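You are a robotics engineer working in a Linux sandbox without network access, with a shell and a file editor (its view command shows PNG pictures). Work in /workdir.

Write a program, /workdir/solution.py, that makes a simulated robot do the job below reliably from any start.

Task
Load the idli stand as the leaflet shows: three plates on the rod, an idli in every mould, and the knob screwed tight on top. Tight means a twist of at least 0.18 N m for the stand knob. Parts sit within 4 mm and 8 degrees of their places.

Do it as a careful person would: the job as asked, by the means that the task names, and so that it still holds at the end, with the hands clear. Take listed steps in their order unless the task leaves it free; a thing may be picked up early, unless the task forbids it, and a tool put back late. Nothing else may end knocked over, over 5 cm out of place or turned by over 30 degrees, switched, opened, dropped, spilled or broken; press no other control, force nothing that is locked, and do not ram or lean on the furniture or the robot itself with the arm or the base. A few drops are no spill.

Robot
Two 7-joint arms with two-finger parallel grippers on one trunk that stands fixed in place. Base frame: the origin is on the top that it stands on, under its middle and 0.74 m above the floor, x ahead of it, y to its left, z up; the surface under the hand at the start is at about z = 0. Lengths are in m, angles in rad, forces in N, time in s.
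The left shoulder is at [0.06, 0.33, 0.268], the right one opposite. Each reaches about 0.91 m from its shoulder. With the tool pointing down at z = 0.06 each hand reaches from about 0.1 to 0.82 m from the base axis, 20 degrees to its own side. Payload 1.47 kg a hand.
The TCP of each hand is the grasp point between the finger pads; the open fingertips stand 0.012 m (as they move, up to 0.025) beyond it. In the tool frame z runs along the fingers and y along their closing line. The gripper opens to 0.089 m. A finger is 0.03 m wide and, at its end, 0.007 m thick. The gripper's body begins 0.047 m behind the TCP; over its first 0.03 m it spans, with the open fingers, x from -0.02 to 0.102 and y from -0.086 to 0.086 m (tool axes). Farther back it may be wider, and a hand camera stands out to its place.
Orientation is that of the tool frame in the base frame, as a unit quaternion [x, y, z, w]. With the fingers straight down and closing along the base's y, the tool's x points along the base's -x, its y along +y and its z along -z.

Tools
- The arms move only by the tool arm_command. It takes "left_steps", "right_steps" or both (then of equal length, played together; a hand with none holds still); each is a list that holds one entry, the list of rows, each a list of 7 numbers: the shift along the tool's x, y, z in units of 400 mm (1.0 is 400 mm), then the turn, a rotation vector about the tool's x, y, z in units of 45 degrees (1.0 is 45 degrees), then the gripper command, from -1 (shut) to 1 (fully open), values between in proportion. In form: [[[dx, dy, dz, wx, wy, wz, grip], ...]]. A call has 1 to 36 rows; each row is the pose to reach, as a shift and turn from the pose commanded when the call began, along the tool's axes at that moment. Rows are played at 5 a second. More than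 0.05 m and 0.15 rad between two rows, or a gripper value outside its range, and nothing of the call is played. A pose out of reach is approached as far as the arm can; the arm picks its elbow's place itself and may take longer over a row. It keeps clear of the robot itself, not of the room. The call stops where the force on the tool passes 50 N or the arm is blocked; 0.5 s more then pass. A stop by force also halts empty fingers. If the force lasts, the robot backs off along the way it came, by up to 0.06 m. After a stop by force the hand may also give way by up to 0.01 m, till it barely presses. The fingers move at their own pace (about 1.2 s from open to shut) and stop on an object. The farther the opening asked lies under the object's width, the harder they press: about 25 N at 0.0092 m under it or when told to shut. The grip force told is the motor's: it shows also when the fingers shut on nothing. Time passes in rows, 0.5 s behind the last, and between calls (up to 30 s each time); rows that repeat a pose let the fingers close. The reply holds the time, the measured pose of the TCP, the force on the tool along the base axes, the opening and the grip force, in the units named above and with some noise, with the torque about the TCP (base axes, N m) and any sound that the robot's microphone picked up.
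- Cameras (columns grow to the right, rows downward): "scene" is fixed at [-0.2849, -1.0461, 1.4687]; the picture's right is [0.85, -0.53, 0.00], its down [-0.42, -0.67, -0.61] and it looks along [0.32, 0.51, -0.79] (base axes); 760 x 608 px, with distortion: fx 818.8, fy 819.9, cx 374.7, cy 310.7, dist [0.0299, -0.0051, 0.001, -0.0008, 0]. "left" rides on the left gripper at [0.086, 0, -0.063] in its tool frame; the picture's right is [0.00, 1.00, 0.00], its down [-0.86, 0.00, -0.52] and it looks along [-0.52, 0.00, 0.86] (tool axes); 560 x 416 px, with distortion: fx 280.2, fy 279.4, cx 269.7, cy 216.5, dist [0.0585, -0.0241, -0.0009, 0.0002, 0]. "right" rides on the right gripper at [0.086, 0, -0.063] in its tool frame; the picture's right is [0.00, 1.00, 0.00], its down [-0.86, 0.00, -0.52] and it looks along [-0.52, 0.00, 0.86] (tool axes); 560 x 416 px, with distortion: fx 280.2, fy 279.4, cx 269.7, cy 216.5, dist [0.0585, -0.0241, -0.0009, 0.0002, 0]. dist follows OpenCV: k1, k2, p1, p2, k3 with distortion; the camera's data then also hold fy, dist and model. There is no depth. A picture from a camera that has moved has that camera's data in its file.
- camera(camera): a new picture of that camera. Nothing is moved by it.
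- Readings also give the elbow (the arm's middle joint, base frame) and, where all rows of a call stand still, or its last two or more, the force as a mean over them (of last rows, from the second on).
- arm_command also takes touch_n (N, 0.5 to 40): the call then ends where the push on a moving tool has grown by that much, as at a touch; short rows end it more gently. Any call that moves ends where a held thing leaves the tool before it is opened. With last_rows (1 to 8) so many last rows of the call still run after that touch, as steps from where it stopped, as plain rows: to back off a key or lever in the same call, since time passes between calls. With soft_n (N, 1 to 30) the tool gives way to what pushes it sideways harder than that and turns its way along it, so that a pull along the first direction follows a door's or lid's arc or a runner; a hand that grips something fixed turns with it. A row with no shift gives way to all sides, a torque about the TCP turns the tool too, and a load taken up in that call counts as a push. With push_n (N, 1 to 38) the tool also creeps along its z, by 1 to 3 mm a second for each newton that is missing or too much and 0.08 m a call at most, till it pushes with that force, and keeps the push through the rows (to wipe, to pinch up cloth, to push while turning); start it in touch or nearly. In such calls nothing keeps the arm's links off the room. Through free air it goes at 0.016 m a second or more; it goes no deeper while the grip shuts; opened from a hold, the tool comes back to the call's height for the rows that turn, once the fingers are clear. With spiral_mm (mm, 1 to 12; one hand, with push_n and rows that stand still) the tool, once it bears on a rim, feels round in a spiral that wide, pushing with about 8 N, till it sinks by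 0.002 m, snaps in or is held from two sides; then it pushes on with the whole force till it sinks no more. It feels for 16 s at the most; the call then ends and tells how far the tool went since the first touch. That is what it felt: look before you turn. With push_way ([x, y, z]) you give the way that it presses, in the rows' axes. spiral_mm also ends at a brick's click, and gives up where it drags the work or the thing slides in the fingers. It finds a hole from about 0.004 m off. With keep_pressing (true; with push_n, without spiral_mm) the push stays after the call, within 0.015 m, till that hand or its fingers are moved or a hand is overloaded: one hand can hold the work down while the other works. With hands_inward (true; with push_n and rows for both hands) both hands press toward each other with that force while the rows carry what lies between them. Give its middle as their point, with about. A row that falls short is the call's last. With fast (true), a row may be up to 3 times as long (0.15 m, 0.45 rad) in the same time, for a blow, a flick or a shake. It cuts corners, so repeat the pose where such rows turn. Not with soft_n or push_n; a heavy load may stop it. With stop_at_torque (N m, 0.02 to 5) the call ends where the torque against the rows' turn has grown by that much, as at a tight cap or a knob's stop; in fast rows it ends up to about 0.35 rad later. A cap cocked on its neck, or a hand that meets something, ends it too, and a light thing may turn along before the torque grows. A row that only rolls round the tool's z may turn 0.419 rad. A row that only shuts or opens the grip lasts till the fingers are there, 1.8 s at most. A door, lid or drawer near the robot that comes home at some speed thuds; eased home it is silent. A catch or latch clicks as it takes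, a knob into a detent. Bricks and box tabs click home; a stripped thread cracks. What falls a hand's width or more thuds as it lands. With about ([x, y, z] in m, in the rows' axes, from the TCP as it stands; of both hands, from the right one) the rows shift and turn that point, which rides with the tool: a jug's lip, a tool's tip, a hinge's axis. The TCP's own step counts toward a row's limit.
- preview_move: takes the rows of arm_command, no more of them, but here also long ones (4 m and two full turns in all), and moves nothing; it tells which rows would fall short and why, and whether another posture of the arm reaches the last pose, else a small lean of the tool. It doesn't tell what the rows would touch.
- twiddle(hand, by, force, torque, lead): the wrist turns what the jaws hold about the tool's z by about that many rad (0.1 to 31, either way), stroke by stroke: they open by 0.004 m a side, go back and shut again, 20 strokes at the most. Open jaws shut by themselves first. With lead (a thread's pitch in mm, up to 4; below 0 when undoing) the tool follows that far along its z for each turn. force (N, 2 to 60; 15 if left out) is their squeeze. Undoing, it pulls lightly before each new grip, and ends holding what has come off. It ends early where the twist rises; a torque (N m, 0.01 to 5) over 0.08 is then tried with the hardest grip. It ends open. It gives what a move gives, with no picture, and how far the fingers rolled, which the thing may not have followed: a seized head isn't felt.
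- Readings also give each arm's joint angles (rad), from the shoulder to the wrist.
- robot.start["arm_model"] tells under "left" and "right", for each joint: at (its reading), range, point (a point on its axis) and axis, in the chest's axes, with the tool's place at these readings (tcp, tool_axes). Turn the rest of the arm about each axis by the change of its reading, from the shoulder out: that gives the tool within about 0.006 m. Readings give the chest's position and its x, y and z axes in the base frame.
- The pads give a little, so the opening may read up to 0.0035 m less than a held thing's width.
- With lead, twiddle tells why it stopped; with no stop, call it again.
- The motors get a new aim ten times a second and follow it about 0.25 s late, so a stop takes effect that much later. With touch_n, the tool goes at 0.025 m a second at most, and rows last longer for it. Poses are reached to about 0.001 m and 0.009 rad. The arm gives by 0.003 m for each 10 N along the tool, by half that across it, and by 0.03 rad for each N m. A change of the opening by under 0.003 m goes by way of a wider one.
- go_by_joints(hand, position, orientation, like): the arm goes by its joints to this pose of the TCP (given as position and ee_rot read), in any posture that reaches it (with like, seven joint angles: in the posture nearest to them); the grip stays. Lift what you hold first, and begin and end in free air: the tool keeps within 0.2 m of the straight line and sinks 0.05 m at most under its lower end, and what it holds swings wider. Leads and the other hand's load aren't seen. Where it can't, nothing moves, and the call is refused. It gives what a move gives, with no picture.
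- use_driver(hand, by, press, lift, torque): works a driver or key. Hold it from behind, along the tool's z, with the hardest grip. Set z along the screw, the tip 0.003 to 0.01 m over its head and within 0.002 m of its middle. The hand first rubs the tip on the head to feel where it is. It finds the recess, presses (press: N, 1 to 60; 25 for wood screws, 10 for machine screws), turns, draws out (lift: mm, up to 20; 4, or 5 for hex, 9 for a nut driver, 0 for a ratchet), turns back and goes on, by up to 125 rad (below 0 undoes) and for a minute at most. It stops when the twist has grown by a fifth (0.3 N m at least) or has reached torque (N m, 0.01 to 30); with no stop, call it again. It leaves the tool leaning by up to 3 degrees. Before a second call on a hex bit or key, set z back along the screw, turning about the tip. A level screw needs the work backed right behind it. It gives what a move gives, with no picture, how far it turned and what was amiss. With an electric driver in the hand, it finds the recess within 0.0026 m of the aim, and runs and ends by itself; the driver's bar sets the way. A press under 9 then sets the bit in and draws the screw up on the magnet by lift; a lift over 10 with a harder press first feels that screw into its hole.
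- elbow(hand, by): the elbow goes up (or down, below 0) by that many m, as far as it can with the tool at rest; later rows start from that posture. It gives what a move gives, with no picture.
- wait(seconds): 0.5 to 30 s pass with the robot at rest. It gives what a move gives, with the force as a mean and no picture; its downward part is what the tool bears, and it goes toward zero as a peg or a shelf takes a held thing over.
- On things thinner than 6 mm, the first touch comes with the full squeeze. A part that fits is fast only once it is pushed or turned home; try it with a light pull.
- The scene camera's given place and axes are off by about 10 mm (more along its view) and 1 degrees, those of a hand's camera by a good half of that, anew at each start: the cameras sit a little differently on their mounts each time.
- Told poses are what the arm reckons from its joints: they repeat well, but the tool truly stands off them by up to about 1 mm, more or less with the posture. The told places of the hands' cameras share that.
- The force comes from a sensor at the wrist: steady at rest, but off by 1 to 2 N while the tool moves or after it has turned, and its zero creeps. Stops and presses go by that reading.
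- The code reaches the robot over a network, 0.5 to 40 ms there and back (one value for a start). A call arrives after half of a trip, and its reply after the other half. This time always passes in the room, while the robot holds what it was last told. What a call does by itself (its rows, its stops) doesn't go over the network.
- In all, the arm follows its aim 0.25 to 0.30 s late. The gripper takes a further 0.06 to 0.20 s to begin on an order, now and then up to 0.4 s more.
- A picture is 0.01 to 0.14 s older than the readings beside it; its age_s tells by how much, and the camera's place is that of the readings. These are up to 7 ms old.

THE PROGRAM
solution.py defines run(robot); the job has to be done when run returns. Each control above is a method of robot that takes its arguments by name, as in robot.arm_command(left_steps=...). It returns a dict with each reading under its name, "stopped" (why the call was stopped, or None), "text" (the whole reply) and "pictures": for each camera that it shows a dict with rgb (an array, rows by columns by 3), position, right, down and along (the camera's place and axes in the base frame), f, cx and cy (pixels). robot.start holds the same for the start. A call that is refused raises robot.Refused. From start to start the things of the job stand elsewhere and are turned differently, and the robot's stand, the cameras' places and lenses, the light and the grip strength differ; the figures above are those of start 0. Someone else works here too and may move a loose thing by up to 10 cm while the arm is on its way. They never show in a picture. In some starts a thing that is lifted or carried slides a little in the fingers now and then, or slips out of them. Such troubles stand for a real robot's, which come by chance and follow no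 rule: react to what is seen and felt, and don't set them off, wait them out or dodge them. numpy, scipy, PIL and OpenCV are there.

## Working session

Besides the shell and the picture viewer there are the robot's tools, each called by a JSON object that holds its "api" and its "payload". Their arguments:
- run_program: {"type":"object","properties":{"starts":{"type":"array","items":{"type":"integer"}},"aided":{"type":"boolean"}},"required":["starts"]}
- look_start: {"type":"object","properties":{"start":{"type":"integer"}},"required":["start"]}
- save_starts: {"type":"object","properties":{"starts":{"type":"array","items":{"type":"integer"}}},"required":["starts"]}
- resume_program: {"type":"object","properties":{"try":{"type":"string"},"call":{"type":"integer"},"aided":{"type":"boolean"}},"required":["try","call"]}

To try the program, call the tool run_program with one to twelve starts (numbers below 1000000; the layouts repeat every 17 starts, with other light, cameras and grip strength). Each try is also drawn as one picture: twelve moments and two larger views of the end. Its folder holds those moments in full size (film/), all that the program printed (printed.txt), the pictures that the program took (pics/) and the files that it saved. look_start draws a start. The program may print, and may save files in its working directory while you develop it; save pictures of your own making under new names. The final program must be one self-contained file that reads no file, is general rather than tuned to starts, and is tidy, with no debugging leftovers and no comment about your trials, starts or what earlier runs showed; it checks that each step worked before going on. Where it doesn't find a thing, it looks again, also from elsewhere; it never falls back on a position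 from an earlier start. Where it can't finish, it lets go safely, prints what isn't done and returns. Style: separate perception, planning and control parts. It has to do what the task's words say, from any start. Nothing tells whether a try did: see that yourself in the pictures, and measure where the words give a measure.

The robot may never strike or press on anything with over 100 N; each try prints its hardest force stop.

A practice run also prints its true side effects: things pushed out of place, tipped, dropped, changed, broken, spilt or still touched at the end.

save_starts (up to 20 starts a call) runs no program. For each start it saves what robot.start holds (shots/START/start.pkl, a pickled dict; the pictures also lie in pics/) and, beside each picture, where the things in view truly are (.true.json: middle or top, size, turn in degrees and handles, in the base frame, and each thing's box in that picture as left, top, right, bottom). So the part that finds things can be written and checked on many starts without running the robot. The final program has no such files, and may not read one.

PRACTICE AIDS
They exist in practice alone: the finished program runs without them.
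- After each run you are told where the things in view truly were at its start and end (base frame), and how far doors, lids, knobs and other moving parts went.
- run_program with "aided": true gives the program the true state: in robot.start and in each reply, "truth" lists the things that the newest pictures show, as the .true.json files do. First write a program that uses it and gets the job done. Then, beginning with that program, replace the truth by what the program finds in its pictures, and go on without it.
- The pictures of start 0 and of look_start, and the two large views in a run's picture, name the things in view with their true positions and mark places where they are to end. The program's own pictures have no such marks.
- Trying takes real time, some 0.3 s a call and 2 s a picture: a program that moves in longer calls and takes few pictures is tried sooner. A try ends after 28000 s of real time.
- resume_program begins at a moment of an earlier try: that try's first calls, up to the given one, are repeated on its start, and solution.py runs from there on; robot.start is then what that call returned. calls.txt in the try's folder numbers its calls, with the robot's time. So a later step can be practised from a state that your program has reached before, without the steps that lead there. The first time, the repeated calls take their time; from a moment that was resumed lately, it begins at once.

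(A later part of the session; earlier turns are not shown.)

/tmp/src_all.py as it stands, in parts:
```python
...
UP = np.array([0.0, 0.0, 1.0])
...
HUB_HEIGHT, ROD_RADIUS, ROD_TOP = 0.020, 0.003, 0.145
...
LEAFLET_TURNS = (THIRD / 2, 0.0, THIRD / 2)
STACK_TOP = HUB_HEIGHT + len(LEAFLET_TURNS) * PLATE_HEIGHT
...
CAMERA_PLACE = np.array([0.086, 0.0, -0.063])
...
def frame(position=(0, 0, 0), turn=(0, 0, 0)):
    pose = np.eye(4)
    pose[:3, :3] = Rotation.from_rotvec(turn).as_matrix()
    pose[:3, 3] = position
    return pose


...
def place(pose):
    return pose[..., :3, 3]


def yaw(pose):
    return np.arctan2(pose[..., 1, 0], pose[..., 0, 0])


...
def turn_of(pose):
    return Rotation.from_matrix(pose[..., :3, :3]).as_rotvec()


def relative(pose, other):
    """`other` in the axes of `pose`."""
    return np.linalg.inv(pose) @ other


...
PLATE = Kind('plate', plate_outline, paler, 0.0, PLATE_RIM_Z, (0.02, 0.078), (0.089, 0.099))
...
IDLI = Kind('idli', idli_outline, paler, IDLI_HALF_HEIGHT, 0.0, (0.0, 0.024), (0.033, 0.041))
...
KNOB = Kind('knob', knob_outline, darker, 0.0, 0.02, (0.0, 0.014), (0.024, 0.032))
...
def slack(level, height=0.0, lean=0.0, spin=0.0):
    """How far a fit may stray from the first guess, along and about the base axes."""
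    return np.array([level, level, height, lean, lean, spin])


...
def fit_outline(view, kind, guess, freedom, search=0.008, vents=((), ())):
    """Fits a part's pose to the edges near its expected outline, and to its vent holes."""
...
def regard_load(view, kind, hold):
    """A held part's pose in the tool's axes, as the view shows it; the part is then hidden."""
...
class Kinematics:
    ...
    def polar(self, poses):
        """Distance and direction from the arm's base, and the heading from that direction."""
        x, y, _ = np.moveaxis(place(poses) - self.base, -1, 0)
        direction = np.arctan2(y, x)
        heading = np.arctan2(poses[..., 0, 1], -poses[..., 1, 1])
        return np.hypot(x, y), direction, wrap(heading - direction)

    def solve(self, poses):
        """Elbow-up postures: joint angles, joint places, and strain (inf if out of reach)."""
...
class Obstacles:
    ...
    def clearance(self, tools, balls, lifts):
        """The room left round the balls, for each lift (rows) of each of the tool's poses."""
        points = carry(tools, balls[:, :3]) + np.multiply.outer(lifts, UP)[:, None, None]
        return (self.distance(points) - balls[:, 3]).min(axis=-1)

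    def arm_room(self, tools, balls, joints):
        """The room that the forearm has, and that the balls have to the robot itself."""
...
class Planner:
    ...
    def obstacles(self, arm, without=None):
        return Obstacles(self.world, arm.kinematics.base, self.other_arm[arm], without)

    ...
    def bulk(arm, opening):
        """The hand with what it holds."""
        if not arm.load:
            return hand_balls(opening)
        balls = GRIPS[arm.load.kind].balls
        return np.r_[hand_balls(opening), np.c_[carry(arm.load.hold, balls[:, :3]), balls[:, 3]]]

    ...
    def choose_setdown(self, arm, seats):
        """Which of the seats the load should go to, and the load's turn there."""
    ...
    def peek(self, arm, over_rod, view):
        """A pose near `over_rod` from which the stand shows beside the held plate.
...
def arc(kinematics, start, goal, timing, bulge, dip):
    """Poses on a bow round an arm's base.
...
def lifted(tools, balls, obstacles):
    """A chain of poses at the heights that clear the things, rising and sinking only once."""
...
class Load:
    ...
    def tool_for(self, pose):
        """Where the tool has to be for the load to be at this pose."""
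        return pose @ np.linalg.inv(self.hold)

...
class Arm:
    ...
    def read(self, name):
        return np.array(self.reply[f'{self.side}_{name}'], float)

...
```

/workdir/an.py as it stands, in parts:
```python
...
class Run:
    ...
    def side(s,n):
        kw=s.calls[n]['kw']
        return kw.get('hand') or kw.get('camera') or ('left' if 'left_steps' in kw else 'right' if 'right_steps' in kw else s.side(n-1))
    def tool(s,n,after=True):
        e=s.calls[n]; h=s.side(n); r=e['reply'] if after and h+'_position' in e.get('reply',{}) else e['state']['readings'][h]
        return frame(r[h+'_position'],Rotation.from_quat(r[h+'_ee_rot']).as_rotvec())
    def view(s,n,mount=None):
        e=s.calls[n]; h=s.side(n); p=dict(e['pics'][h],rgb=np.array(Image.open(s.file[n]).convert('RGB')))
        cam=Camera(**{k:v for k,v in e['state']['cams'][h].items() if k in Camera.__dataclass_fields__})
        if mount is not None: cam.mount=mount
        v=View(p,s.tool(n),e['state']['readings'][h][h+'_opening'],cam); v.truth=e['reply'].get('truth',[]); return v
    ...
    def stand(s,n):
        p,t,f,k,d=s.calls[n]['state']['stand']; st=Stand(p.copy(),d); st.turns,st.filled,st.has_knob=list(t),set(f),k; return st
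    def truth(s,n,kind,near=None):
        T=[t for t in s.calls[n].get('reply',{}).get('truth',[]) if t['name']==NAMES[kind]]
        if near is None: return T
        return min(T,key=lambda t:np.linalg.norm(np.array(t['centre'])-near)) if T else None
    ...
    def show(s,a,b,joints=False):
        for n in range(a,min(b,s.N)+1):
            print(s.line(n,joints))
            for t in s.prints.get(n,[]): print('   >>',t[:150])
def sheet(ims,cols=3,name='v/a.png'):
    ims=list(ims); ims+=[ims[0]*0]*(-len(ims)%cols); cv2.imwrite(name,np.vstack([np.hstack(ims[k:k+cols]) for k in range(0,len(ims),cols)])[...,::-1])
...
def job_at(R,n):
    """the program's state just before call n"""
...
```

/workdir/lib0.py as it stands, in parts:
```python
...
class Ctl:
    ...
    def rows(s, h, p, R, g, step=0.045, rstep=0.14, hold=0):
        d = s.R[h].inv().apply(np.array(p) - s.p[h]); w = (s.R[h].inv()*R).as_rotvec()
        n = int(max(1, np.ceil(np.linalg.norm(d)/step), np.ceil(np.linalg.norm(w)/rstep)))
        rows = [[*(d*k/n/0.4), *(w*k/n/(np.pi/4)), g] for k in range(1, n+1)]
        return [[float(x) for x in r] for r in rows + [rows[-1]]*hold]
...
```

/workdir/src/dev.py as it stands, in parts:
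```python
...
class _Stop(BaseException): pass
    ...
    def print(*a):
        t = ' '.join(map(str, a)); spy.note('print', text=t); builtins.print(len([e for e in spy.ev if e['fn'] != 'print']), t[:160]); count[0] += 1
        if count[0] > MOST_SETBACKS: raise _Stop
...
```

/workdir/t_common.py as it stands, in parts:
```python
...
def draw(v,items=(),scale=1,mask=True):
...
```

```bash
cd /workdir && cat > /tmp/a.py <<'E'
from an import *
R=Run('019_start117')
e=R.calls[166]; rows=np.array(e['kw']['left_steps'][0]); print(len(rows),rows[-3:]); print(e['reply']['text'][-500:])
T0=R.tool(166,False); goal=T0@frame(rows[-1,:3]*.4,rows[-1,3:6]*np.pi/4); print(place(goal)*1e3, place(relative(R.tool(166),goal))*1e3, turn_of(relative(R.tool(166),goal)))
print(place(T0)*1e3, R.calls[165]['reply']['left_position'])
j=job_at(R,47); a=j.arms[0]; print('stand',place(j.stand.pose),j.world.leaflet[:2,3], j.world.far_edge)
for t in j.world.things: print(t.kind.name,place(t.pose)*1e3,end='; ')
shelf=j.stand.shelf(0,LEAFLET_TURNS[0]); _,turn=j.planner.choose_setdown(a,[shelf])
over=frame(place(j.stand.pose)+UP*(ROD_TOP+.02),UP*(yaw(shelf)+turn)); v=R.view(46); regard_load(v,PLATE,a.load.hold)
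g=j.planner.peek(a,a.load.tool_for(over),v); print('\ngoal',place(g),a.kinematics.polar(g),a.kinematics.polar(a.pose), a.kinematics.polar(a.load.tool_for(over)))
ob,balls=j.planner.obstacles(a),j.planner.bulk(a,a.opening)
for shape in product((1.0, 0.4, 2.5), (0.0, 0.06, -0.06, 0.14, -0.12), (0.0,)):
    tools=lifted(arc(a.kinematics,a.pose,g,*shape),balls,ob); _,joints,strain=a.kinematics.solve(tools)
    r1=ob.arm_room(tools,balls,joints); r2=ob.clearance(tools,balls,[0.0])[0]
    print(shape,len(tools),(r1.min()*1e3).round(),r1.argmin(),(r2.min()*1e3).round(),r2.argmin(),strain.max().round(1),(r1[[0,-1]]*1e3).round(),(r2[[0,-1]]*1e3).round())
E
python3 -c "import sys; sys.path.insert(0,'.'); exec(open('/tmp/a.py').read())"
```

```text
20 [[-1.06  0.83  0.64 -0.05 -0.05  1.85  0.57]
 [-1.16  0.81  0.64 -0.05 -0.06  1.99  0.57]
 [-1.16  0.81  0.64 -0.05 -0.06  1.99  0.57]]
291, 0.3288, 0.564]
right_position: [0.2825, -0.7201, 0.381]
right_ee_rot: [0.864, -0.502, 0.024, 0.014]
right_contact_force: [0.4, -0.5, 0.2]
right_moment: [0.08, 0.06, 0.0]
right_opening: 0.0888
right_gripper_force: 0.1
right_joint angles: [0.124, -0.279, -1.0, 1.754, -0.246, 1.489, 0.201]
right_elbow: [0.0122, -0.3799, 0.557]
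left joints allow a turn about the tool's z of: [3.142, -3.84]
chest position: [-0.0001, -0.0001, 0.2679]
chest axes: [[1.0, 0.0, 0.0], [0.0, 1.0, 0.0], [0.0, 0.0, 1.0]]
[338.21 170.08 101.5 ] [-4.22  2.86 -1.11] [-0.   -0.    0.01]
[283.8 720.5 379.6] [0.2843, 0.7202, 0.3793]
stand [0.17 0.07 0.  ] [ 0.56 -0.07] 0.785000000000001
idli [ 412.4  -374.62   12.5 ]; idli [408.39  27.84  12.5 ]; idli [338.64 169.72  12.5 ]; idli [ 198.9  -281.53   12.5 ]; idli [ 106.23 -218.51   12.5 ]; idli [ 260.75 -377.18   12.5 ]; idli [ 288.58 -168.01   16.5 ]; idli [ 347.91 -276.03   16.5 ]; idli [ 468.68 -111.43   16.5 ]; plate [307.82 323.53   0.  ]; plate [535.44 271.     0.  ]; knob [507.34 118.07   0.  ]; 
goal [-0.03  0.17  0.23] (np.float64(0.1810398178557869), np.float64(-2.06145355395243), np.float64(2.3752544480212663)) (np.float64(0.36701380083043195), np.float64(0.7084489514450708), np.float64(2.175297852473677)) (np.float64(0.2894805401854804), np.float64(-1.1988022733986323), np.float64(2.212603167467469))
(1.0, 0.0, 0.0) 29 -29.0 23 16.0 6 0.4 [218.  32.] [84. 93.]
(1.0, 0.06, 0.0) 29 -54.0 24 16.0 8 0.4 [218.  32.] [84. 93.]
(1.0, -0.06, 0.0) 29 -4.0 23 16.0 5 0.4 [218.  32.] [84. 93.]
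(1.0, 0.14, 0.0) 29 -77.0 24 16.0 8 0.4 [218.  32.] [84. 93.]
(1.0, -0.12, 0.0) 29 -10.0 19 16.0 5 0.9 [218.  32.] [84. 93.]
(0.4, 0.0, 0.0) 58 -31.0 53 15.0 46 0.4 [218.  32.] [84. 93.]
(0.4, 0.06, 0.0) 58 -55.0 53 15.0 34 0.4 [218.  32.] [84. 93.]
(0.4, -0.06, 0.0) 58 -6.0 53 16.0 29 0.4 [218.  32.] [84. 93.]
(0.4, 0.14, 0.0) 58 -75.0 54 16.0 34 0.4 [218.  32.] [84. 93.]
(0.4, -0.12, 0.0) 58 -10.0 48 16.0 28 1.0 [218.  32.] [84. 93.]
(2.5, 0.0, 0.0) 58 -29.0 48 16.0 13 0.4 [218.  32.] [84. 93.]
(2.5, 0.06, 0.0) 58 -55.0 48 15.0 16 0.4 [218.  32.] [84. 93.]
(2.5, -0.06, 0.0) 58 -3.0 47 16.0 11 0.4 [218.  32.] [84. 93.]
(2.5, 0.14, 0.0) 58 -83.0 49 16.0 15 0.4 [218.  32.] [84. 93.]
(2.5, -0.12, 0.0) 58 -10.0 38 16.0 10 1.0 [218.  32.] [84. 93.]
```

```bash
cd /workdir; cat > /tmp/a.py <<'E'
from an import *
for name in ('019_start117','019_start122','019_start126','019_start119'):
    R=Run(name); out=[]
    for n in R.cams:
        h=R.side(n); p=R.calls[n]['pics'][h]; T=R.tool(n)
        d=(place(relative(T,frame(p['position'])))-CAMERA_PLACE)*1e3
        out.append((n,h[0],d,p.get('age_s')))
    for h in 'lr':
        D=np.array([o[2] for o in out if o[1]==h]); m=np.median(D,0); print(name,h,m,D.std(0),[(o[0],(o[2]-m).round(1).tolist()) for o in out if o[1]==h and np.linalg.norm(o[2]-m)>.6])
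print(p)
E
python3 -c "import sys; sys.path.insert(0,'.'); exec(open('/tmp/a.py').read())"
```

```text
019_start117 l [ 0.19 -0.31 -0.52] [0.44 0.46 0.25] [(15, [0.7, 0.5, 0.1]), (18, [0.7, 0.2, -0.1]), (20, [0.6, 0.8, 0.5]), (27, [0.6, 0.7, 0.0]), (29, [0.3, 0.9, -0.0]), (31, [-0.5, 0.7, 0.1]), (34, [0.7, 0.8, 0.5]), (36, [0.9, -0.1, 0.2]), (39, [0.5, 1.1, -0.0]), (41, [-0.4, 0.7, -0.5]), (46, [-0.4, 0.2, -0.4]), (54, [0.8, 0.2, 0.0]), (56, [0.8, -0.2, 0.2]), (59, [0.2, 0.9, 0.5]), (74, [0.7, 0.3, 0.4]), (78, [0.5, 1.0, 0.1]), (91, [0.3, -0.6, 0.3]), (99, [-0.5, 0.0, -0.4]), (101, [-0.6, 0.1, -0.4]), (168, [0.6, 0.3, 0.2]), (172, [0.6, 0.8, 0.2]), (186, [1.0, 0.3, 0.1]), (240, [0.3, 1.1, 0.0]), (284, [-0.3, -0.3, -0.5]), (286, [-0.3, -0.3, -0.5])]
019_start117 r [ 0.35 -0.31 -0.35] [0.48 0.4  0.19] [(12, [-0.8, 0.2, -0.3]), (62, [-0.7, -0.3, -0.2]), (66, [-0.9, 0.4, -0.1]), (81, [-0.6, 0.3, -0.2]), (85, [-0.7, 0.5, -0.3]), (114, [-0.7, 0.7, 0.4]), (116, [-0.7, -0.6, -0.2]), (120, [0.5, 0.4, 0.1]), (122, [0.2, 0.7, 0.1]), (129, [-0.7, 0.4, -0.1]), (139, [0.7, 0.3, 0.1]), (147, [0.6, 0.0, 0.2]), (157, [-0.9, 0.0, -0.1]), (175, [-0.7, -0.1, -0.2]), (180, [-0.8, 0.6, -0.1]), (251, [0.5, 0.7, -0.1]), (257, [0.2, 0.6, 0.1]), (259, [0.8, 0.8, 0.1]), (265, [0.6, 0.2, 0.1]), (301, [-0.7, 0.4, 0.1]), (319, [-0.7, -0.3, 0.5]), (349, [0.4, -0.6, 0.3]), (364, [0.0, 1.0, -0.1]), (419, [-0.1, 1.0, 0.0])]
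019_start122 l [-0.03  0.25 -0.76] [0.55 0.58 0.25] [(15, [0.8, -1.2, 0.2]), (18, [0.4, -1.4, -0.1]), (20, [1.4, -0.2, 0.3]), (25, [-0.5, -0.7, 0.2]), (27, [1.1, -0.7, 0.3]), (29, [1.6, 0.0, 0.7]), (31, [0.8, 0.7, 0.0]), (34, [0.3, -1.0, 0.3]), (36, [0.3, -1.1, -0.1]), (39, [1.1, -0.3, 0.4]), (42, [-0.1, -0.7, 0.1]), (47, [-0.1, -0.8, -0.3]), (50, [-0.2, -0.4, -0.4]), (120, [-0.6, -0.3, 0.4]), (126, [-0.7, -0.2, 0.3]), (128, [-0.7, -0.3, 0.4]), (146, [-0.1, 0.8, -0.1]), (158, [0.2, 0.7, 0.1]), (169, [0.4, 0.7, -0.1]), (175, [0.3, 0.8, 0.1]), (187, [0.3, 0.5, 0.5]), (190, [-0.6, -0.2, -0.2]), (195, [0.5, -0.9, 0.0]), (198, [-0.1, -1.0, 0.0]), (200, [1.3, -0.3, 0.4]), (304, [-0.0, 0.6, -0.4]), (321, [-0.3, 0.5, -0.1]), (373, [0.8, -0.9, 0.1]), (376, [0.0, -0.7, -0.1]), (378, [1.2, -0.7, 0.2])]
019_start122 r [-0.13 -0.19 -0.46] [0.55 0.71 0.25] [(6, [-0.5, 1.1, -0.3]), (12, [0.4, 1.1, -0.1]), (67, [0.5, 1.2, 0.0]), (69, [-0.1, 1.1, -0.2]), (71, [-0.6, -0.5, 0.2]), (73, [0.5, -0.8, 0.2]), (75, [1.0, -0.6, 0.0]), (79, [-0.3, 1.0, -0.0]), (82, [-0.6, -0.1, -0.4]), (84, [0.6, 1.1, 0.0]), (86, [-0.0, 0.9, -0.1]), (92, [0.0, -0.7, 0.0]), (94, [0.0, -0.7, -0.0]), (100, [0.3, -0.6, -0.0]), (108, [-0.1, 0.8, 0.2]), (110, [-0.5, 0.8, 0.1]), (116, [-0.3, 0.7, -0.1]), (203, [-0.2, 0.9, -0.6]), (207, [0.6, 1.1, 0.2]), (211, [0.7, -0.5, 0.1]), (216, [0.7, -1.0, -0.1]), (218, [0.7, -0.7, 0.3]), (220, [1.3, -0.5, 0.7]), (226, [1.0, -0.4, 0.5]), (231, [0.8, -0.6, 0.3]), (233, [0.0, -1.0, 0.4]), (239, [0.9, -0.7, -0.1]), (241, [1.1, -0.5, -0.2]), (247, [1.0, -0.5, 0.5]), (250, [-0.4, 0.9, 0.2]), (256, [0.4, 1.3, 0.3]), (258, [0.3, 1.3, -0.1]), (264, [0.7, 1.1, 0.2]), (266, [0.8, 0.9, 0.2]), (280, [-0.5, 0.1, -0.5]), (331, [-0.4, 1.3, 0.4]), (339, [-0.4, -0.4, 0.5]), (349, [-0.4, 0.9, -0.1]),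 (355, [-0.5, 0.4, -0.0]), (365, [0.1, 0.5, -0.4]), (381, [-0.1, 0.8, -0.2]), (385, [0.3, 1.2, -0.0]), (387, [-0.6, 0.1, -0.2]), (389, [0.6, -0.6, -0.3]), (391, [0.6, -0.3, -0.0]), (394, [-0.4, 0.5, 0.0]), (400, [-0.0, -0.7, 0.2]), (408, [0.3, -0.6, 0.1]), (410, [0.0, -0.7, -0.2]), (416, [0.3, -0.5, 0.3]), (423, [1.0, -0.2, 0.0]), (478, [1.1, -0.4, -0.3])]
019_start126 l [ 0.41 -0.19 -0.47] [0.41 0.48 0.18] [(15, [0.2, 0.8, -0.1]), (21, [-0.5, 0.8, -0.1]), (24, [-1.0, -0.0, -0.2]), (28, [0.6, 0.0, -0.0]), (31, [0.5, 0.5, 0.1]), (33, [-0.3, 0.7, -0.1]), (36, [-0.8, -0.4, 0.0]), (42, [0.2, 0.9, 0.1]), (44, [-0.5, 0.6, 0.1]), (49, [0.6, 0.2, 0.2]), (52, [-0.5, 1.0, -0.4]), (55, [0.1, -0.5, 0.4]), (68, [-0.5, -0.5, -0.0]), (290, [0.7, 0.6, 0.1]), (295, [-0.4, 0.8, -0.2]), (301, [-0.3, -0.6, -0.2])]
019_start126 r [ 0.35  0.03 -0.35] [0.48 0.46 0.25] [(6, [-0.0, -0.8, -0.0]), (9, [0.7, -0.6, 0.3]), (12, [-0.7, -0.6, 0.0]), (79, [-0.7, 0.2, -0.3]), (81, [-0.5, -0.4, 0.0]), (87, [0.7, 0.0, 0.2]), (89, [0.2, 0.7, -0.1]), (92, [-0.2, -0.8, -0.2]), (95, [0.4, -0.6, 0.1]), (97, [-0.8, -0.7, -0.1]), (99, [-0.2, -0.8, -0.0]), (105, [-0.7, 0.1, -0.1]), (107, [-0.6, 0.3, -0.0]), (114, [-0.9, -0.2, -0.6]), (116, [-0.9, 0.1, -0.2]), (124, [0.0, 0.7, 0.1]), (126, [0.4, 0.7, -0.0]), (132, [0.6, 0.3, 0.4]), (134, [-0.4, -0.8, 0.5]), (154, [0.5, 0.6, 0.1]), (159, [0.6, 0.4, 0.3]), (161, [0.5, 0.2, 0.4]), (163, [0.2, 0.5, 0.2]), (168, [0.5, 0.6, 0.2]), (173, [0.5, 0.3, 0.3]), (181, [0.2, 0.6, -0.1]), (189, [0.4, 0.3, 0.4]), (192, [-1.1, -0.3, 0.2]), (200, [0.7, -0.0, 0.1]), (207, [-0.6, -0.2, -0.3]), (218, [-0.6, 0.4, -0.2]), (226, [-0.5, -0.1, -0.3]), (228, [-0.7, -0.3, -0.4]), (233, [-0.6, -0.3, 0.0]), (235, [-0.1, -0.6, -0.4]), (243, [-0.5, 0.1, -0.4]), (247, [-0.6, 0.1, -0.5]), (251, [-0.5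, -0.2, -0.5]), (256, [-0.6, -0.1, -0.3]), (260, [-0.8, 0.0, -0.4]), (274, [0.1, 0.8, 0.3]), (281, [-0.1, -0.7, -0.2]), (286, [-0.6, -0.6, -0.2]), (352, [-0.2, -0.7, 0.2]), (361, [-0.1, -0.7, -0.1]), (364, [-0.4, -0.8, 0.3]), (371, [0.2, 0.7, 0.0]), (373, [0.7, 0.5, 0.0]), (379, [0.7, 0.1, 0.5]), (393, [0.6, -0.2, 0.1]), (401, [0.5, 0.4, 0.1]), (413, [-0.1, 0.8, 0.2])]
019_start119 l [ 0.4   0.42 -0.58] [0.54 0.61 0.33] [(14, [-0.7, -0.2, -0.4]), (17, [-0.8, 0.1, -0.2]), (20, [-0.9, -1.1, 0.2]), (23, [0.8, -0.0, 0.2]), (25, [-0.4, 0.5, -0.2]), (27, [-0.7, -0.8, -0.4]), (29, [-0.1, -1.4, 0.1]), (31, [0.3, -1.0, -0.0]), (34, [-0.8, -0.3, -0.7]), (39, [-0.5, -1.3, -0.4]), (42, [0.5, 0.3, 0.2]), (49, [0.7, 0.0, 0.4]), (51, [0.6, -0.6, 0.5]), (57, [0.9, -0.5, 0.7]), (62, [0.9, -0.4, -0.2]), (123, [-0.6, 0.2, -0.3]), (139, [0.3, 0.5, -0.1]), (146, [0.6, 0.1, 0.5]), (148, [0.7, -0.3, 0.7]), (154, [0.8, -0.5, 0.5]), (159, [0.5, -0.5, 0.4]), (167, [0.3, 0.6, -0.3]), (169, [0.2, 0.6, -0.1]), (176, [-0.4, -1.2, -0.5]), (355, [-0.7, -0.5, -0.3]), (360, [-0.6, -0.7, -0.1]), (362, [-0.5, 0.6, -0.1]), (364, [-0.5, 0.3, 0.1]), (371, [-0.3, -1.4, -0.0]), (420, [-0.2, -0.8, 0.2])]
019_start119 r [ 0.34  0.23 -0.44] [0.67 0.57 0.25] [(9, [0.2, 0.9, 0.1]), (11, [0.8, -0.5, 0.5]), (66, [0.4, -0.9, -0.0]), (69, [0.7, 0.1, 0.4]), (71, [-0.2, 0.5, 0.3]), (73, [-0.9, -0.1, -0.1]), (75, [-1.1, -0.8, -0.2]), (78, [0.5, 0.0, 0.6]), (83, [0.7, -0.4, 0.2]), (85, [0.8, -0.2, 0.1]), (91, [-1.0, 0.3, 0.2]), (93, [-0.8, 0.4, 0.0]), (103, [-1.0, 0.1, 0.0]), (110, [0.9, 0.1, -0.0]), (112, [0.6, 0.4, 0.1]), (119, [0.6, 0.0, 0.2]), (179, [0.9, -0.0, -0.3]), (185, [0.5, 0.5, -0.1]), (187, [0.3, 0.7, -0.1]), (193, [-0.7, -0.5, -0.4]), (197, [0.4, -1.2, -0.0]), (199, [0.3, -1.1, -0.0]), (201, [0.6, 0.3, -0.3]),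 (207, [-1.0, 0.4, 0.2]), (209, [-0.7, 0.8, 0.5]), (215, [0.5, -0.8, 0.2]), (219, [-0.6, -0.5, -0.6]), (224, [-0.6, -1.0, -0.4]), (226, [-0.6, -0.4, -0.2]), (228, [-0.9, -0.5, -0.2]), (232, [-0.7, -0.7, -0.3]), (237, [-0.7, -0.0, -0.3]), (240, [0.4, -0.7, -0.4]), (247, [-0.3, 0.7, 0.2]), (249, [-0.1, 0.8, -0.1]), (255, [0.1, 0.6, 0.2]), (269, [-0.5, 0.3, 0.3]), (277, [-0.7, 0.0, -0.1]), (279, [0.7, 0.0, 0.4]), (282, [0.1, 0.8, 0.2]), (286, [1.0, -0.3, -0.0]), (288, [0.2, -1.0, -0.1]), (290, [0.0, -1.2, -0.2]), (292, [0.8, 0.4, 0.2]), (294, [0.2, 0.7, 0.1]), (296, [-0.8, -0.2, -0.0]), (302, [-0.8, -0.7, -0.2]), (304, [-0.7, -0.4, -0.1]), (310, [-0.9, -0.4, -0.5]), (312, [-0.8, 0.2, -0.0]), (318, [-0.5, 0.2, 0.2]), (323, [-1.2, -0.8, 0.3]), (330, [-1.2, -0.5, -0.1]), (337, [-1.1, -0.5, 0.0]), (344, [-0.7, -0.7, 0.2]), (348, [0.7, 0.6, 0.3]), (350, [-0.0, 0.9, 0.0]), (352, [0.9, -0.6, 0.4])]
{'position': array([0.29, 0.06, 0.23]), 'right': array([ 0.97, -0.25,  0.  ]), 'down': array([-0.22, -0.83,  0.51]), 'along': array([-0.13, -0.5 , -0.86]), 'f': 280.2, 'cx': 269.7, 'cy': 216.5, 'fy': 279.4, 'dist': array([ 0.06, -0.02, -0.  ,  0.  ,  0.  ]), 'model': 'radial', 'age_s': 0.04}
```

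```bash
cd /workdir && cat > /tmp/a.py <<'E'
from an import *
R=Run('019_start117')
j=job_at(R,71); print('stand',place(j.stand.pose),j.stand.doubt,j.stand.has_knob,j.stand.turns,[(t.kind.name,place(t.pose)[:2].round(2).tolist()) for t in j.world.things if t.kind is not IDLI])
print(R.calls[70]['state']['stand'][1:])
v=R.view(70); st=R.stand(71); guess = frame(place(st.pose) + UP * (STACK_TOP + 0.003)); f=fit_outline(v, KNOB, guess, slack(0.004, 0.004)); print(f.in_view,f.match)
ims=[draw(v,[(KNOB,f)])]
R=Run('019_start119'); R.show(336,346); v=R.view(344); st=R.stand(344); guess = frame(place(st.pose) + UP * (STACK_TOP + 0.003)); f=fit_outline(v, KNOB, guess, slack(0.004, 0.004)); print(f.in_view,f.match,place(f.pose)*1e3,place(guess)*1e3,R.truth(344,'knob'),R.truth(344,'foot'))
ims+=[draw(v,[(KNOB,f)])]; sheet(ims,2)
E
python3 -c "import sys; sys.path.insert(0,'.'); exec(open('/tmp/a.py').read())"
```

```text
stand [0.17 0.07 0.  ] 0.0011733389943267276 True [] [('plate', [0.31, 0.32]), ('plate', [0.33, 0.57]), ('plate', [0.54, 0.27]), ('knob', [0.51, 0.12])]
([], set(), False, np.float64(0.021128205853781865))
1.0 0.90625
336 R wind_back/roll t643 p270.2,-19.3,175.9 h-168/-0 o44.3 F0,-0,-0 Mz0.00
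337 R screw_knob/knob_height PIC
338 R holding_knob/set_fingers t645 p270.4,-18.9,176.1 h-168/-0 o31.7 F0,1,0 Mz-0.01
339 R holding_knob/nudge t646 p270.4,-18.8,176.1 h-168/-0 o31.7 F-4,-4,11 Mz0.00
340 R screw/roll t650 p270.2,-19.3,175.9 h115/-0 o31.7 F-0,2,1 Mz0.10 STOP topped in row 11 (right hand): the torque grew by the amount asked; the commanded pose is now the measured one
341 R holding_knob/nudge t652 p270.2,-19.3,175.9 h115/-0 o31.7 F-1,2,0 Mz0.12
342 R holding_knob/set_fingers t653 p270.2,-19.2,175.8 h115/-0 o44.3 F-0,2,0 Mz0.09
343 R wind_back/roll t654 p270.1,-19.0,175.9 h-168/-0 o44.3 F-0,0,-0 Mz0.00
344 R screw_knob/knob_height PIC
   >> tightening the knob: the knob does not show on the rod
345 R empty_hand/rise_to t656 p269.6,-19.2,214.7 h-168/-0 o44.3 F0,0,-0 Mz-0.01
346 R survey/travel t660 p463.2,-249.7,324.1 h39/-21 o88.6 F-1,4,1 Mz-0.07
1.0 0.5 [265.59 -20.56 142.41] [269.69 -18.98 137.  ] [{'name': 'stand knob', 'centre': [0.27, -0.019, 0.154], 'size': [0.032, 0.032, 0.03], 'yaw': -38.0, 'tilt': 0, 'foot_top_z': [0.139, 0.169]}] [{'name': 'idli stand foot', 'centre': [0.27, -0.019, 0.072], 'size': [0.132, 0.132, 0.145], 'yaw': -90.0, 'tilt': 0, 'foot_top_z': [0.0, 0.145]}]
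```

View /workdir/v/a.png

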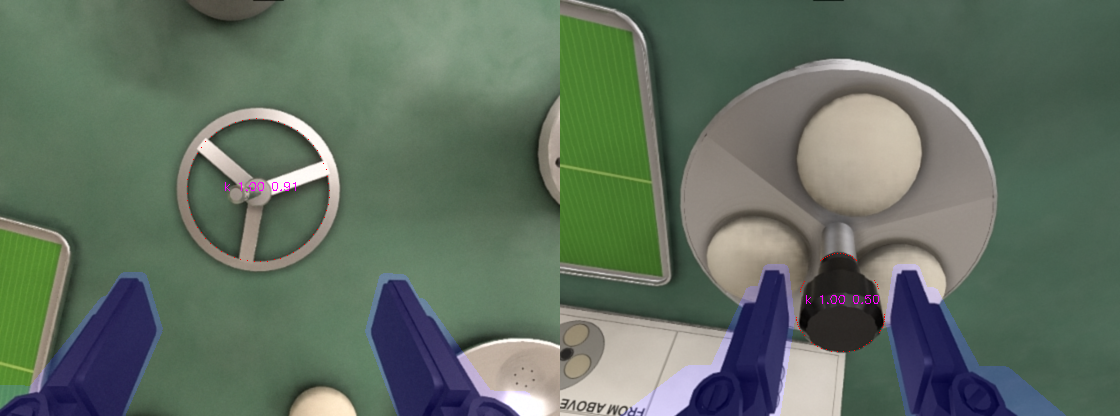

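```bash
cd /workdir && cat t11.py; python3 an.py 019_start122 140 188 | cut -c1-120 | grep -v "rise_to"; python3 t11.py 019_start122 140 188 plate
```

```text
from an import *
R=Run(sys.argv[1]); a,b=int(sys.argv[2]),int(sys.argv[3]); kind=sys.argv[4]
f=lambda t:t and '%d,%d,%d y%d t%d'%(*np.round(np.array(t['centre'])*1e3),t['yaw'],t['tilt'])
for n in range(a,min(b,R.N)+1):
    l=R.line(n).split(' '); h=R.side(n); st=R.stand(min(n+1,R.N)); ld=R.after(n)['loads'].get(h)
    k=R.truth(n,kind,place(R.tool(n))-UP*.02); p=R.truth(n,'foot',place(st.pose)) or R.truth(n,'plate',place(st.pose))
    o=''
    if R.calls[n]['fn']=='camera':
        o='st %.1f,%.1f %s'%(*place(st.pose)[:2]*1e3,st.filled)
        if ld: P=R.tool(n)@ld[1]; o+=' ld %.1f,%.1f,%.1f t%.1f'%(*carry(P,[UP*{'plate':.019,'idli':0,'knob':.015}[ld[0]]])[0]*1e3,np.degrees(tilt(P)))
    print(l[0],l[1],l[2].split('/')[-1] if R.calls[n]['fn']!='camera' else '',*[x for x in l[4:12] if x[:2]!='Mz'],'|',f(k),'|',f(p),o)
    for t in R.prints.get(n,[]): print('  >>',t[:80])
140 L take/set_fingers t287 p283.7,290.1,42.7 h-120/-30 o17.1 F0,0,0 Mz-0.01
142 L thread_plate/look_at_load PIC
143 L thread_plate/travel t290 p399.2,269.9,228.2 h-147/-30 o17.1 F0,-0,-1 Mz-0.03
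144 L look/look_at_load PIC
145 L thread_plate/travel t293 p342.8,56.9,207.6 h173/-31 o17.1 F0,-1,-0 Mz-0.04
146 L thread_plate/look_at_load PIC
147 L feel_for_rod/settle t294 p344.5,58.9,192.6 h172/-31 o17.1 F0,-1,-0 Mz-0.05
148 L feel_for_rod/settle t295 p344.4,56.9,192.1 h173/-30 o17.1 F0,-1,-0 Mz-0.04
149 L feel_for_rod/settle t296 p343.5,57.7,191.6 h173/-30 o17.1 F0,-1,-0 Mz-0.04
150 L feel_for_rod/lower t298 p343.3,57.7,187.5 h172/-30 o17.1 F-0,0,-1 Mz0.00 STOP touch
152 L look/look_at_load PIC
153 L feel_for_rod/settle t300 p346.0,58.0,194.8 h173/-31 o17.1 F-0,0,-1 Mz0.00
154 L feel_for_rod/settle t300 p345.9,57.9,194.4 h173/-30 o17.1 F-0,-0,-1 Mz-0.01
155 L feel_for_rod/settle t301 p345.7,57.7,195.5 h173/-30 o17.1 F-0,-0,-1 Mz-0.02
156 L feel_for_rod/lower t303 p344.8,58.1,187.8 h173/-30 o17.1 F0,0,-1 Mz0.02 STOP touch
158 L look/look_at_load PIC
159 L feel_for_rod/settle t305 p344.2,60.4,193.9 h173/-29 o17.1 F0,0,-1 Mz0.01
160 L feel_for_rod/settle t306 p344.3,59.4,195.5 h173/-29 o17.1 F0,0,-0 Mz0.02
161 L feel_for_rod/settle t307 p343.4,60.4,194.5 h173/-29 o17.1 F0,0,-1 Mz0.02
162 L feel_for_rod/lower t309 p343.5,59.6,188.2 h173/-29 o17.1 F-0,-1,-1 Mz0.01 STOP touch
164 L look/look_at_load PIC
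165 L feel_for_rod/settle t311 p342.4,58.8,195.8 h173/-29 o17.1 F0,0,-1 Mz0.00
166 L feel_for_rod/settle t312 p341.6,59.9,194.1 h173/-29 o17.1 F-0,-0,-1 Mz-0.01
167 L feel_for_rod/lower t314 p341.7,60.1,187.7 h173/-29 o17.1 F0,-0,-1 Mz-0.01 STOP touch
169 L look/look_at_load PIC
170 L feel_for_rod/settle t316 p341.2,58.5,194.9 h173/-29 o17.1 F0,0,-1 Mz0.01
171 L feel_for_rod/settle t317 p340.5,57.7,194.6 h173/-29 o17.1 F0,0,-1 Mz0.01
172 L feel_for_rod/settle t318 p340.5,58.0,195.3 h173/-29 o17.1 F0,0,-1 Mz0.00
173 L feel_for_rod/lower t320 p341.0,57.8,187.6 h173/-29 o17.1 F-0,1,-0 Mz0.02 STOP touch
175 L look/look_at_load PIC
176 L feel_for_rod/settle t322 p342.9,55.4,194.9 h173/-29 o17.1 F-0,0,-1 Mz0.04
177 L feel_for_rod/settle t323 p341.3,57.0,195.0 h173/-29 o17.1 F-0,0,-1 Mz0.02
178 L feel_for_rod/settle t324 p342.3,56.2,194.6 h173/-29 o17.1 F-0,0,-1 Mz0.03
179 L feel_for_rod/lower t325 p341.8,56.7,188.3 h173/-29 o17.1 F-0,1,-0 Mz-0.03 STOP touch
181 L look/look_at_load PIC
182 L feel_for_rod/settle t328 p343.6,56.0,194.6 h173/-29 o17.1 F0,-0,-1 Mz-0.01
183 L feel_for_rod/settle t328 p345.2,56.0,195.7 h173/-29 o17.1 F0,-0,-1 Mz-0.02
184 L feel_for_rod/settle t329 p343.4,55.9,193.8 h173/-29 o17.1 F0,0,-1 Mz0.00
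185 L feel_for_rod/lower t331 p343.4,56.2,190.1 h173/-29 o17.1 F-0,0,0 Mz0.00 STOP touch
187 L look/look_at_load PIC
   >> plate 2: the plate does not find the rod
140 L set_fingers p283.7,290.1,42.7 h-120/-30 o17.1 F0,0,0 | 280,284,19 y-83 t0 | 336,56,72 y29 t0 
141 L rise_to p283.9,290.7,83.4 h-120/-31 o17.1 F-0,0,-1 | 280,284,59 y-83 t0 | 336,56,72 y29 t0 
142 L  | 280,284,59 y-83 t0 | 336,56,72 y29 t0 st 334.7,57.9 {0, 1, 2} ld 279.9,284.0,59.4 t0.5
143 L travel p399.2,269.9,228.2 h-147/-30 o17.1 F0,-0,-1 | 393,266,205 y-111 t1 | 336,56,72 y29 t0 
144 L  | 393,266,205 y-111 t1 | 336,56,72 y29 t0 st 336.2,58.6 {0, 1, 2} ld 393.0,265.7,204.2 t0.4
145 L travel p342.8,56.9,207.6 h173/-31 o17.1 F0,-1,-0 | 336,58,184 y-150 t0 | 336,56,72 y29 t0 
146 L  | 336,58,184 y-150 t0 | 336,56,72 y29 t0 st 336.2,58.6 {0, 1, 2} ld 334.9,57.7,183.5 t0.2
147 L settle p344.5,58.9,192.6 h172/-31 o17.1 F0,-1,-0 | 338,60,166 y-151 t1 | 336,56,72 y29 t0 
148 L settle p344.4,56.9,192.1 h173/-30 o17.1 F0,-1,-0 | 338,58,166 y-151 t0 | 336,56,72 y29 t0 
149 L settle p343.5,57.7,191.6 h173/-30 o17.1 F0,-1,-0 | 337,59,165 y-151 t0 | 336,56,72 y29 t0 
150 L lower p343.3,57.7,187.5 h172/-30 o17.1 F-0,0,-1 STOP touch | 337,59,161 y-151 t0 | 336,58,72 y30 t0 
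151 L rise_to p343.1,57.8,191.4 h173/-30 o17.1 F0,-0,-1 | 336,59,165 y-151 t0 | 336,58,72 y30 t0 
152 L  | 336,59,165 y-151 t0 | 336,58,72 y30 t0 st 336.2,58.6 {0, 1, 2} ld 336.0,58.7,164.7 t0.2
153 L settle p346.0,58.0,194.8 h173/-31 o17.1 F-0,0,-1 | 339,59,169 y-151 t1 | 336,58,72 y30 t0 
154 L settle p345.9,57.9,194.4 h173/-30 o17.1 F-0,-0,-1 | 339,59,168 y-151 t0 | 336,58,72 y30 t0 
155 L settle p345.7,57.7,195.5 h173/-30 o17.1 F-0,-0,-1 | 339,58,169 y-151 t1 | 336,58,72 y30 t0 
156 L lower p344.8,58.1,187.8 h173/-30 o17.1 F0,0,-1 STOP touch | 338,59,161 y-151 t1 | 337,58,72 y30 t0 
157 L rise_to p345.0,57.5,195.7 h173/-30 o17.1 F0,0,-1 | 339,58,169 y-151 t1 | 337,58,72 y30 t0 
158 L  | 339,58,169 y-151 t1 | 337,58,72 y30 t0 st 336.2,58.6 {0, 1, 2} ld 338.0,58.2,169.1 t0.8
159 L settle p344.2,60.4,193.9 h173/-29 o17.1 F0,0,-1 | 338,61,168 y-151 t1 | 337,58,72 y30 t0 
160 L settle p344.3,59.4,195.5 h173/-29 o17.1 F0,0,-0 | 338,60,169 y-151 t0 | 337,58,72 y30 t0 
161 L settle p343.4,60.4,194.5 h173/-29 o17.1 F0,0,-1 | 337,61,168 y-151 t0 | 337,58,72 y30 t0 
162 L lower p343.5,59.6,188.2 h173/-29 o17.1 F-0,-1,-1 STOP touch | 337,60,162 y-151 t0 | 337,58,72 y30 t0 
163 L rise_to p343.3,61.2,193.8 h173/-29 o17.1 F-0,0,-1 | 337,62,167 y-151 t0 | 337,58,72 y30 t0 
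164 L  | 337,62,167 y-151 t0 | 337,58,72 y30 t0 st 336.2,58.6 {0, 1, 2} ld 336.6,62.0,167.0 t0.3
165 L settle p342.4,58.8,195.8 h173/-29 o17.1 F0,0,-1 | 336,59,169 y-151 t0 | 337,58,72 y30 t0 
166 L settle p341.6,59.9,194.1 h173/-29 o17.1 F-0,-0,-1 | 335,61,168 y-151 t0 | 337,58,72 y30 t0 
167 L lower p341.7,60.1,187.7 h173/-29 o17.1 F0,-0,-1 STOP touch | 335,60,161 y-151 t0 | 336,60,72 y29 t0 
168 L rise_to p341.5,60.0,193.7 h173/-29 o17.1 F0,0,-1 | 335,61,167 y-151 t0 | 336,60,72 y29 t0 
169 L  | 335,61,167 y-151 t0 | 336,60,72 y29 t0 st 336.2,58.6 {0, 1, 2} ld 334.5,60.6,166.9 t0.3
170 L settle p341.2,58.5,194.9 h173/-29 o17.1 F0,0,-1 | 335,59,168 y-151 t0 | 336,60,72 y29 t0 
171 L settle p340.5,57.7,194.6 h173/-29 o17.1 F0,0,-1 | 334,58,168 y-151 t0 | 336,60,72 y29 t0 
172 L settle p340.5,58.0,195.3 h173/-29 o17.1 F0,0,-1 | 334,59,169 y-151 t0 | 336,60,72 y29 t0 
173 L lower p341.0,57.8,187.6 h173/-29 o17.1 F-0,1,-0 STOP touch | 335,59,161 y-151 t0 | 335,59,72 y30 t0 
174 L rise_to p340.3,58.2,195.0 h173/-29 o17.1 F-0,0,-1 | 334,59,169 y-151 t0 | 335,59,72 y30 t0 
175 L  | 334,59,169 y-151 t0 | 335,59,72 y30 t0 st 336.2,58.6 {0, 1, 2} ld 333.4,58.8,168.2 t0.2
176 L settle p342.9,55.4,194.9 h173/-29 o17.1 F-0,0,-1 | 336,56,169 y-151 t0 | 335,59,72 y30 t0 
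177 L settle p341.3,57.0,195.0 h173/-29 o17.1 F-0,0,-1 | 335,58,169 y-151 t0 | 335,59,72 y30 t0 
178 L settle p342.3,56.2,194.6 h173/-29 o17.1 F-0,0,-1 | 336,57,168 y-151 t0 | 335,59,72 y30 t0 
179 L lower p341.8,56.7,188.3 h173/-29 o17.1 F-0,1,-0 STOP touch | 336,58,162 y-151 t0 | 335,59,72 y30 t0 
180 L rise_to p342.0,56.0,195.1 h173/-29 o17.1 F0,-0,-1 | 336,57,169 y-151 t0 | 335,59,72 y30 t0 
181 L  | 336,57,169 y-151 t0 | 335,59,72 y30 t0 st 336.2,58.6 {0, 1, 2} ld 335.3,56.8,168.3 t0.3
182 L settle p343.6,56.0,194.6 h173/-29 o17.1 F0,-0,-1 | 337,57,168 y-151 t0 | 335,59,72 y30 t0 
183 L settle p345.2,56.0,195.7 h173/-29 o17.1 F0,-0,-1 | 339,56,169 y-151 t0 | 335,59,72 y30 t0 
184 L settle p343.4,55.9,193.8 h173/-29 o17.1 F0,0,-1 | 337,57,167 y-151 t0 | 335,59,72 y30 t0 
185 L lower p343.4,56.2,190.1 h173/-29 o17.1 F-0,0,0 STOP touch | 337,57,164 y-151 t0 | 335,59,72 y30 t0 
186 L rise_to p343.2,56.3,194.1 h173/-29 o17.1 F-0,0,-1 | 337,57,167 y-151 t0 | 335,59,72 y30 t0 
187 L  | 337,57,167 y-151 t0 | 335,59,72 y30 t0 st 336.2,58.6 {0, 1, 2} ld 336.6,57.1,167.3 t0.3
  >> plate 2: the plate does not find the rod
188 L rise_to p343.0,56.3,214.5 h173/-29 o17.1 F-0,0,-1 | 337,57,188 y-151 t0 | 335,59,72 y30 t0 
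```

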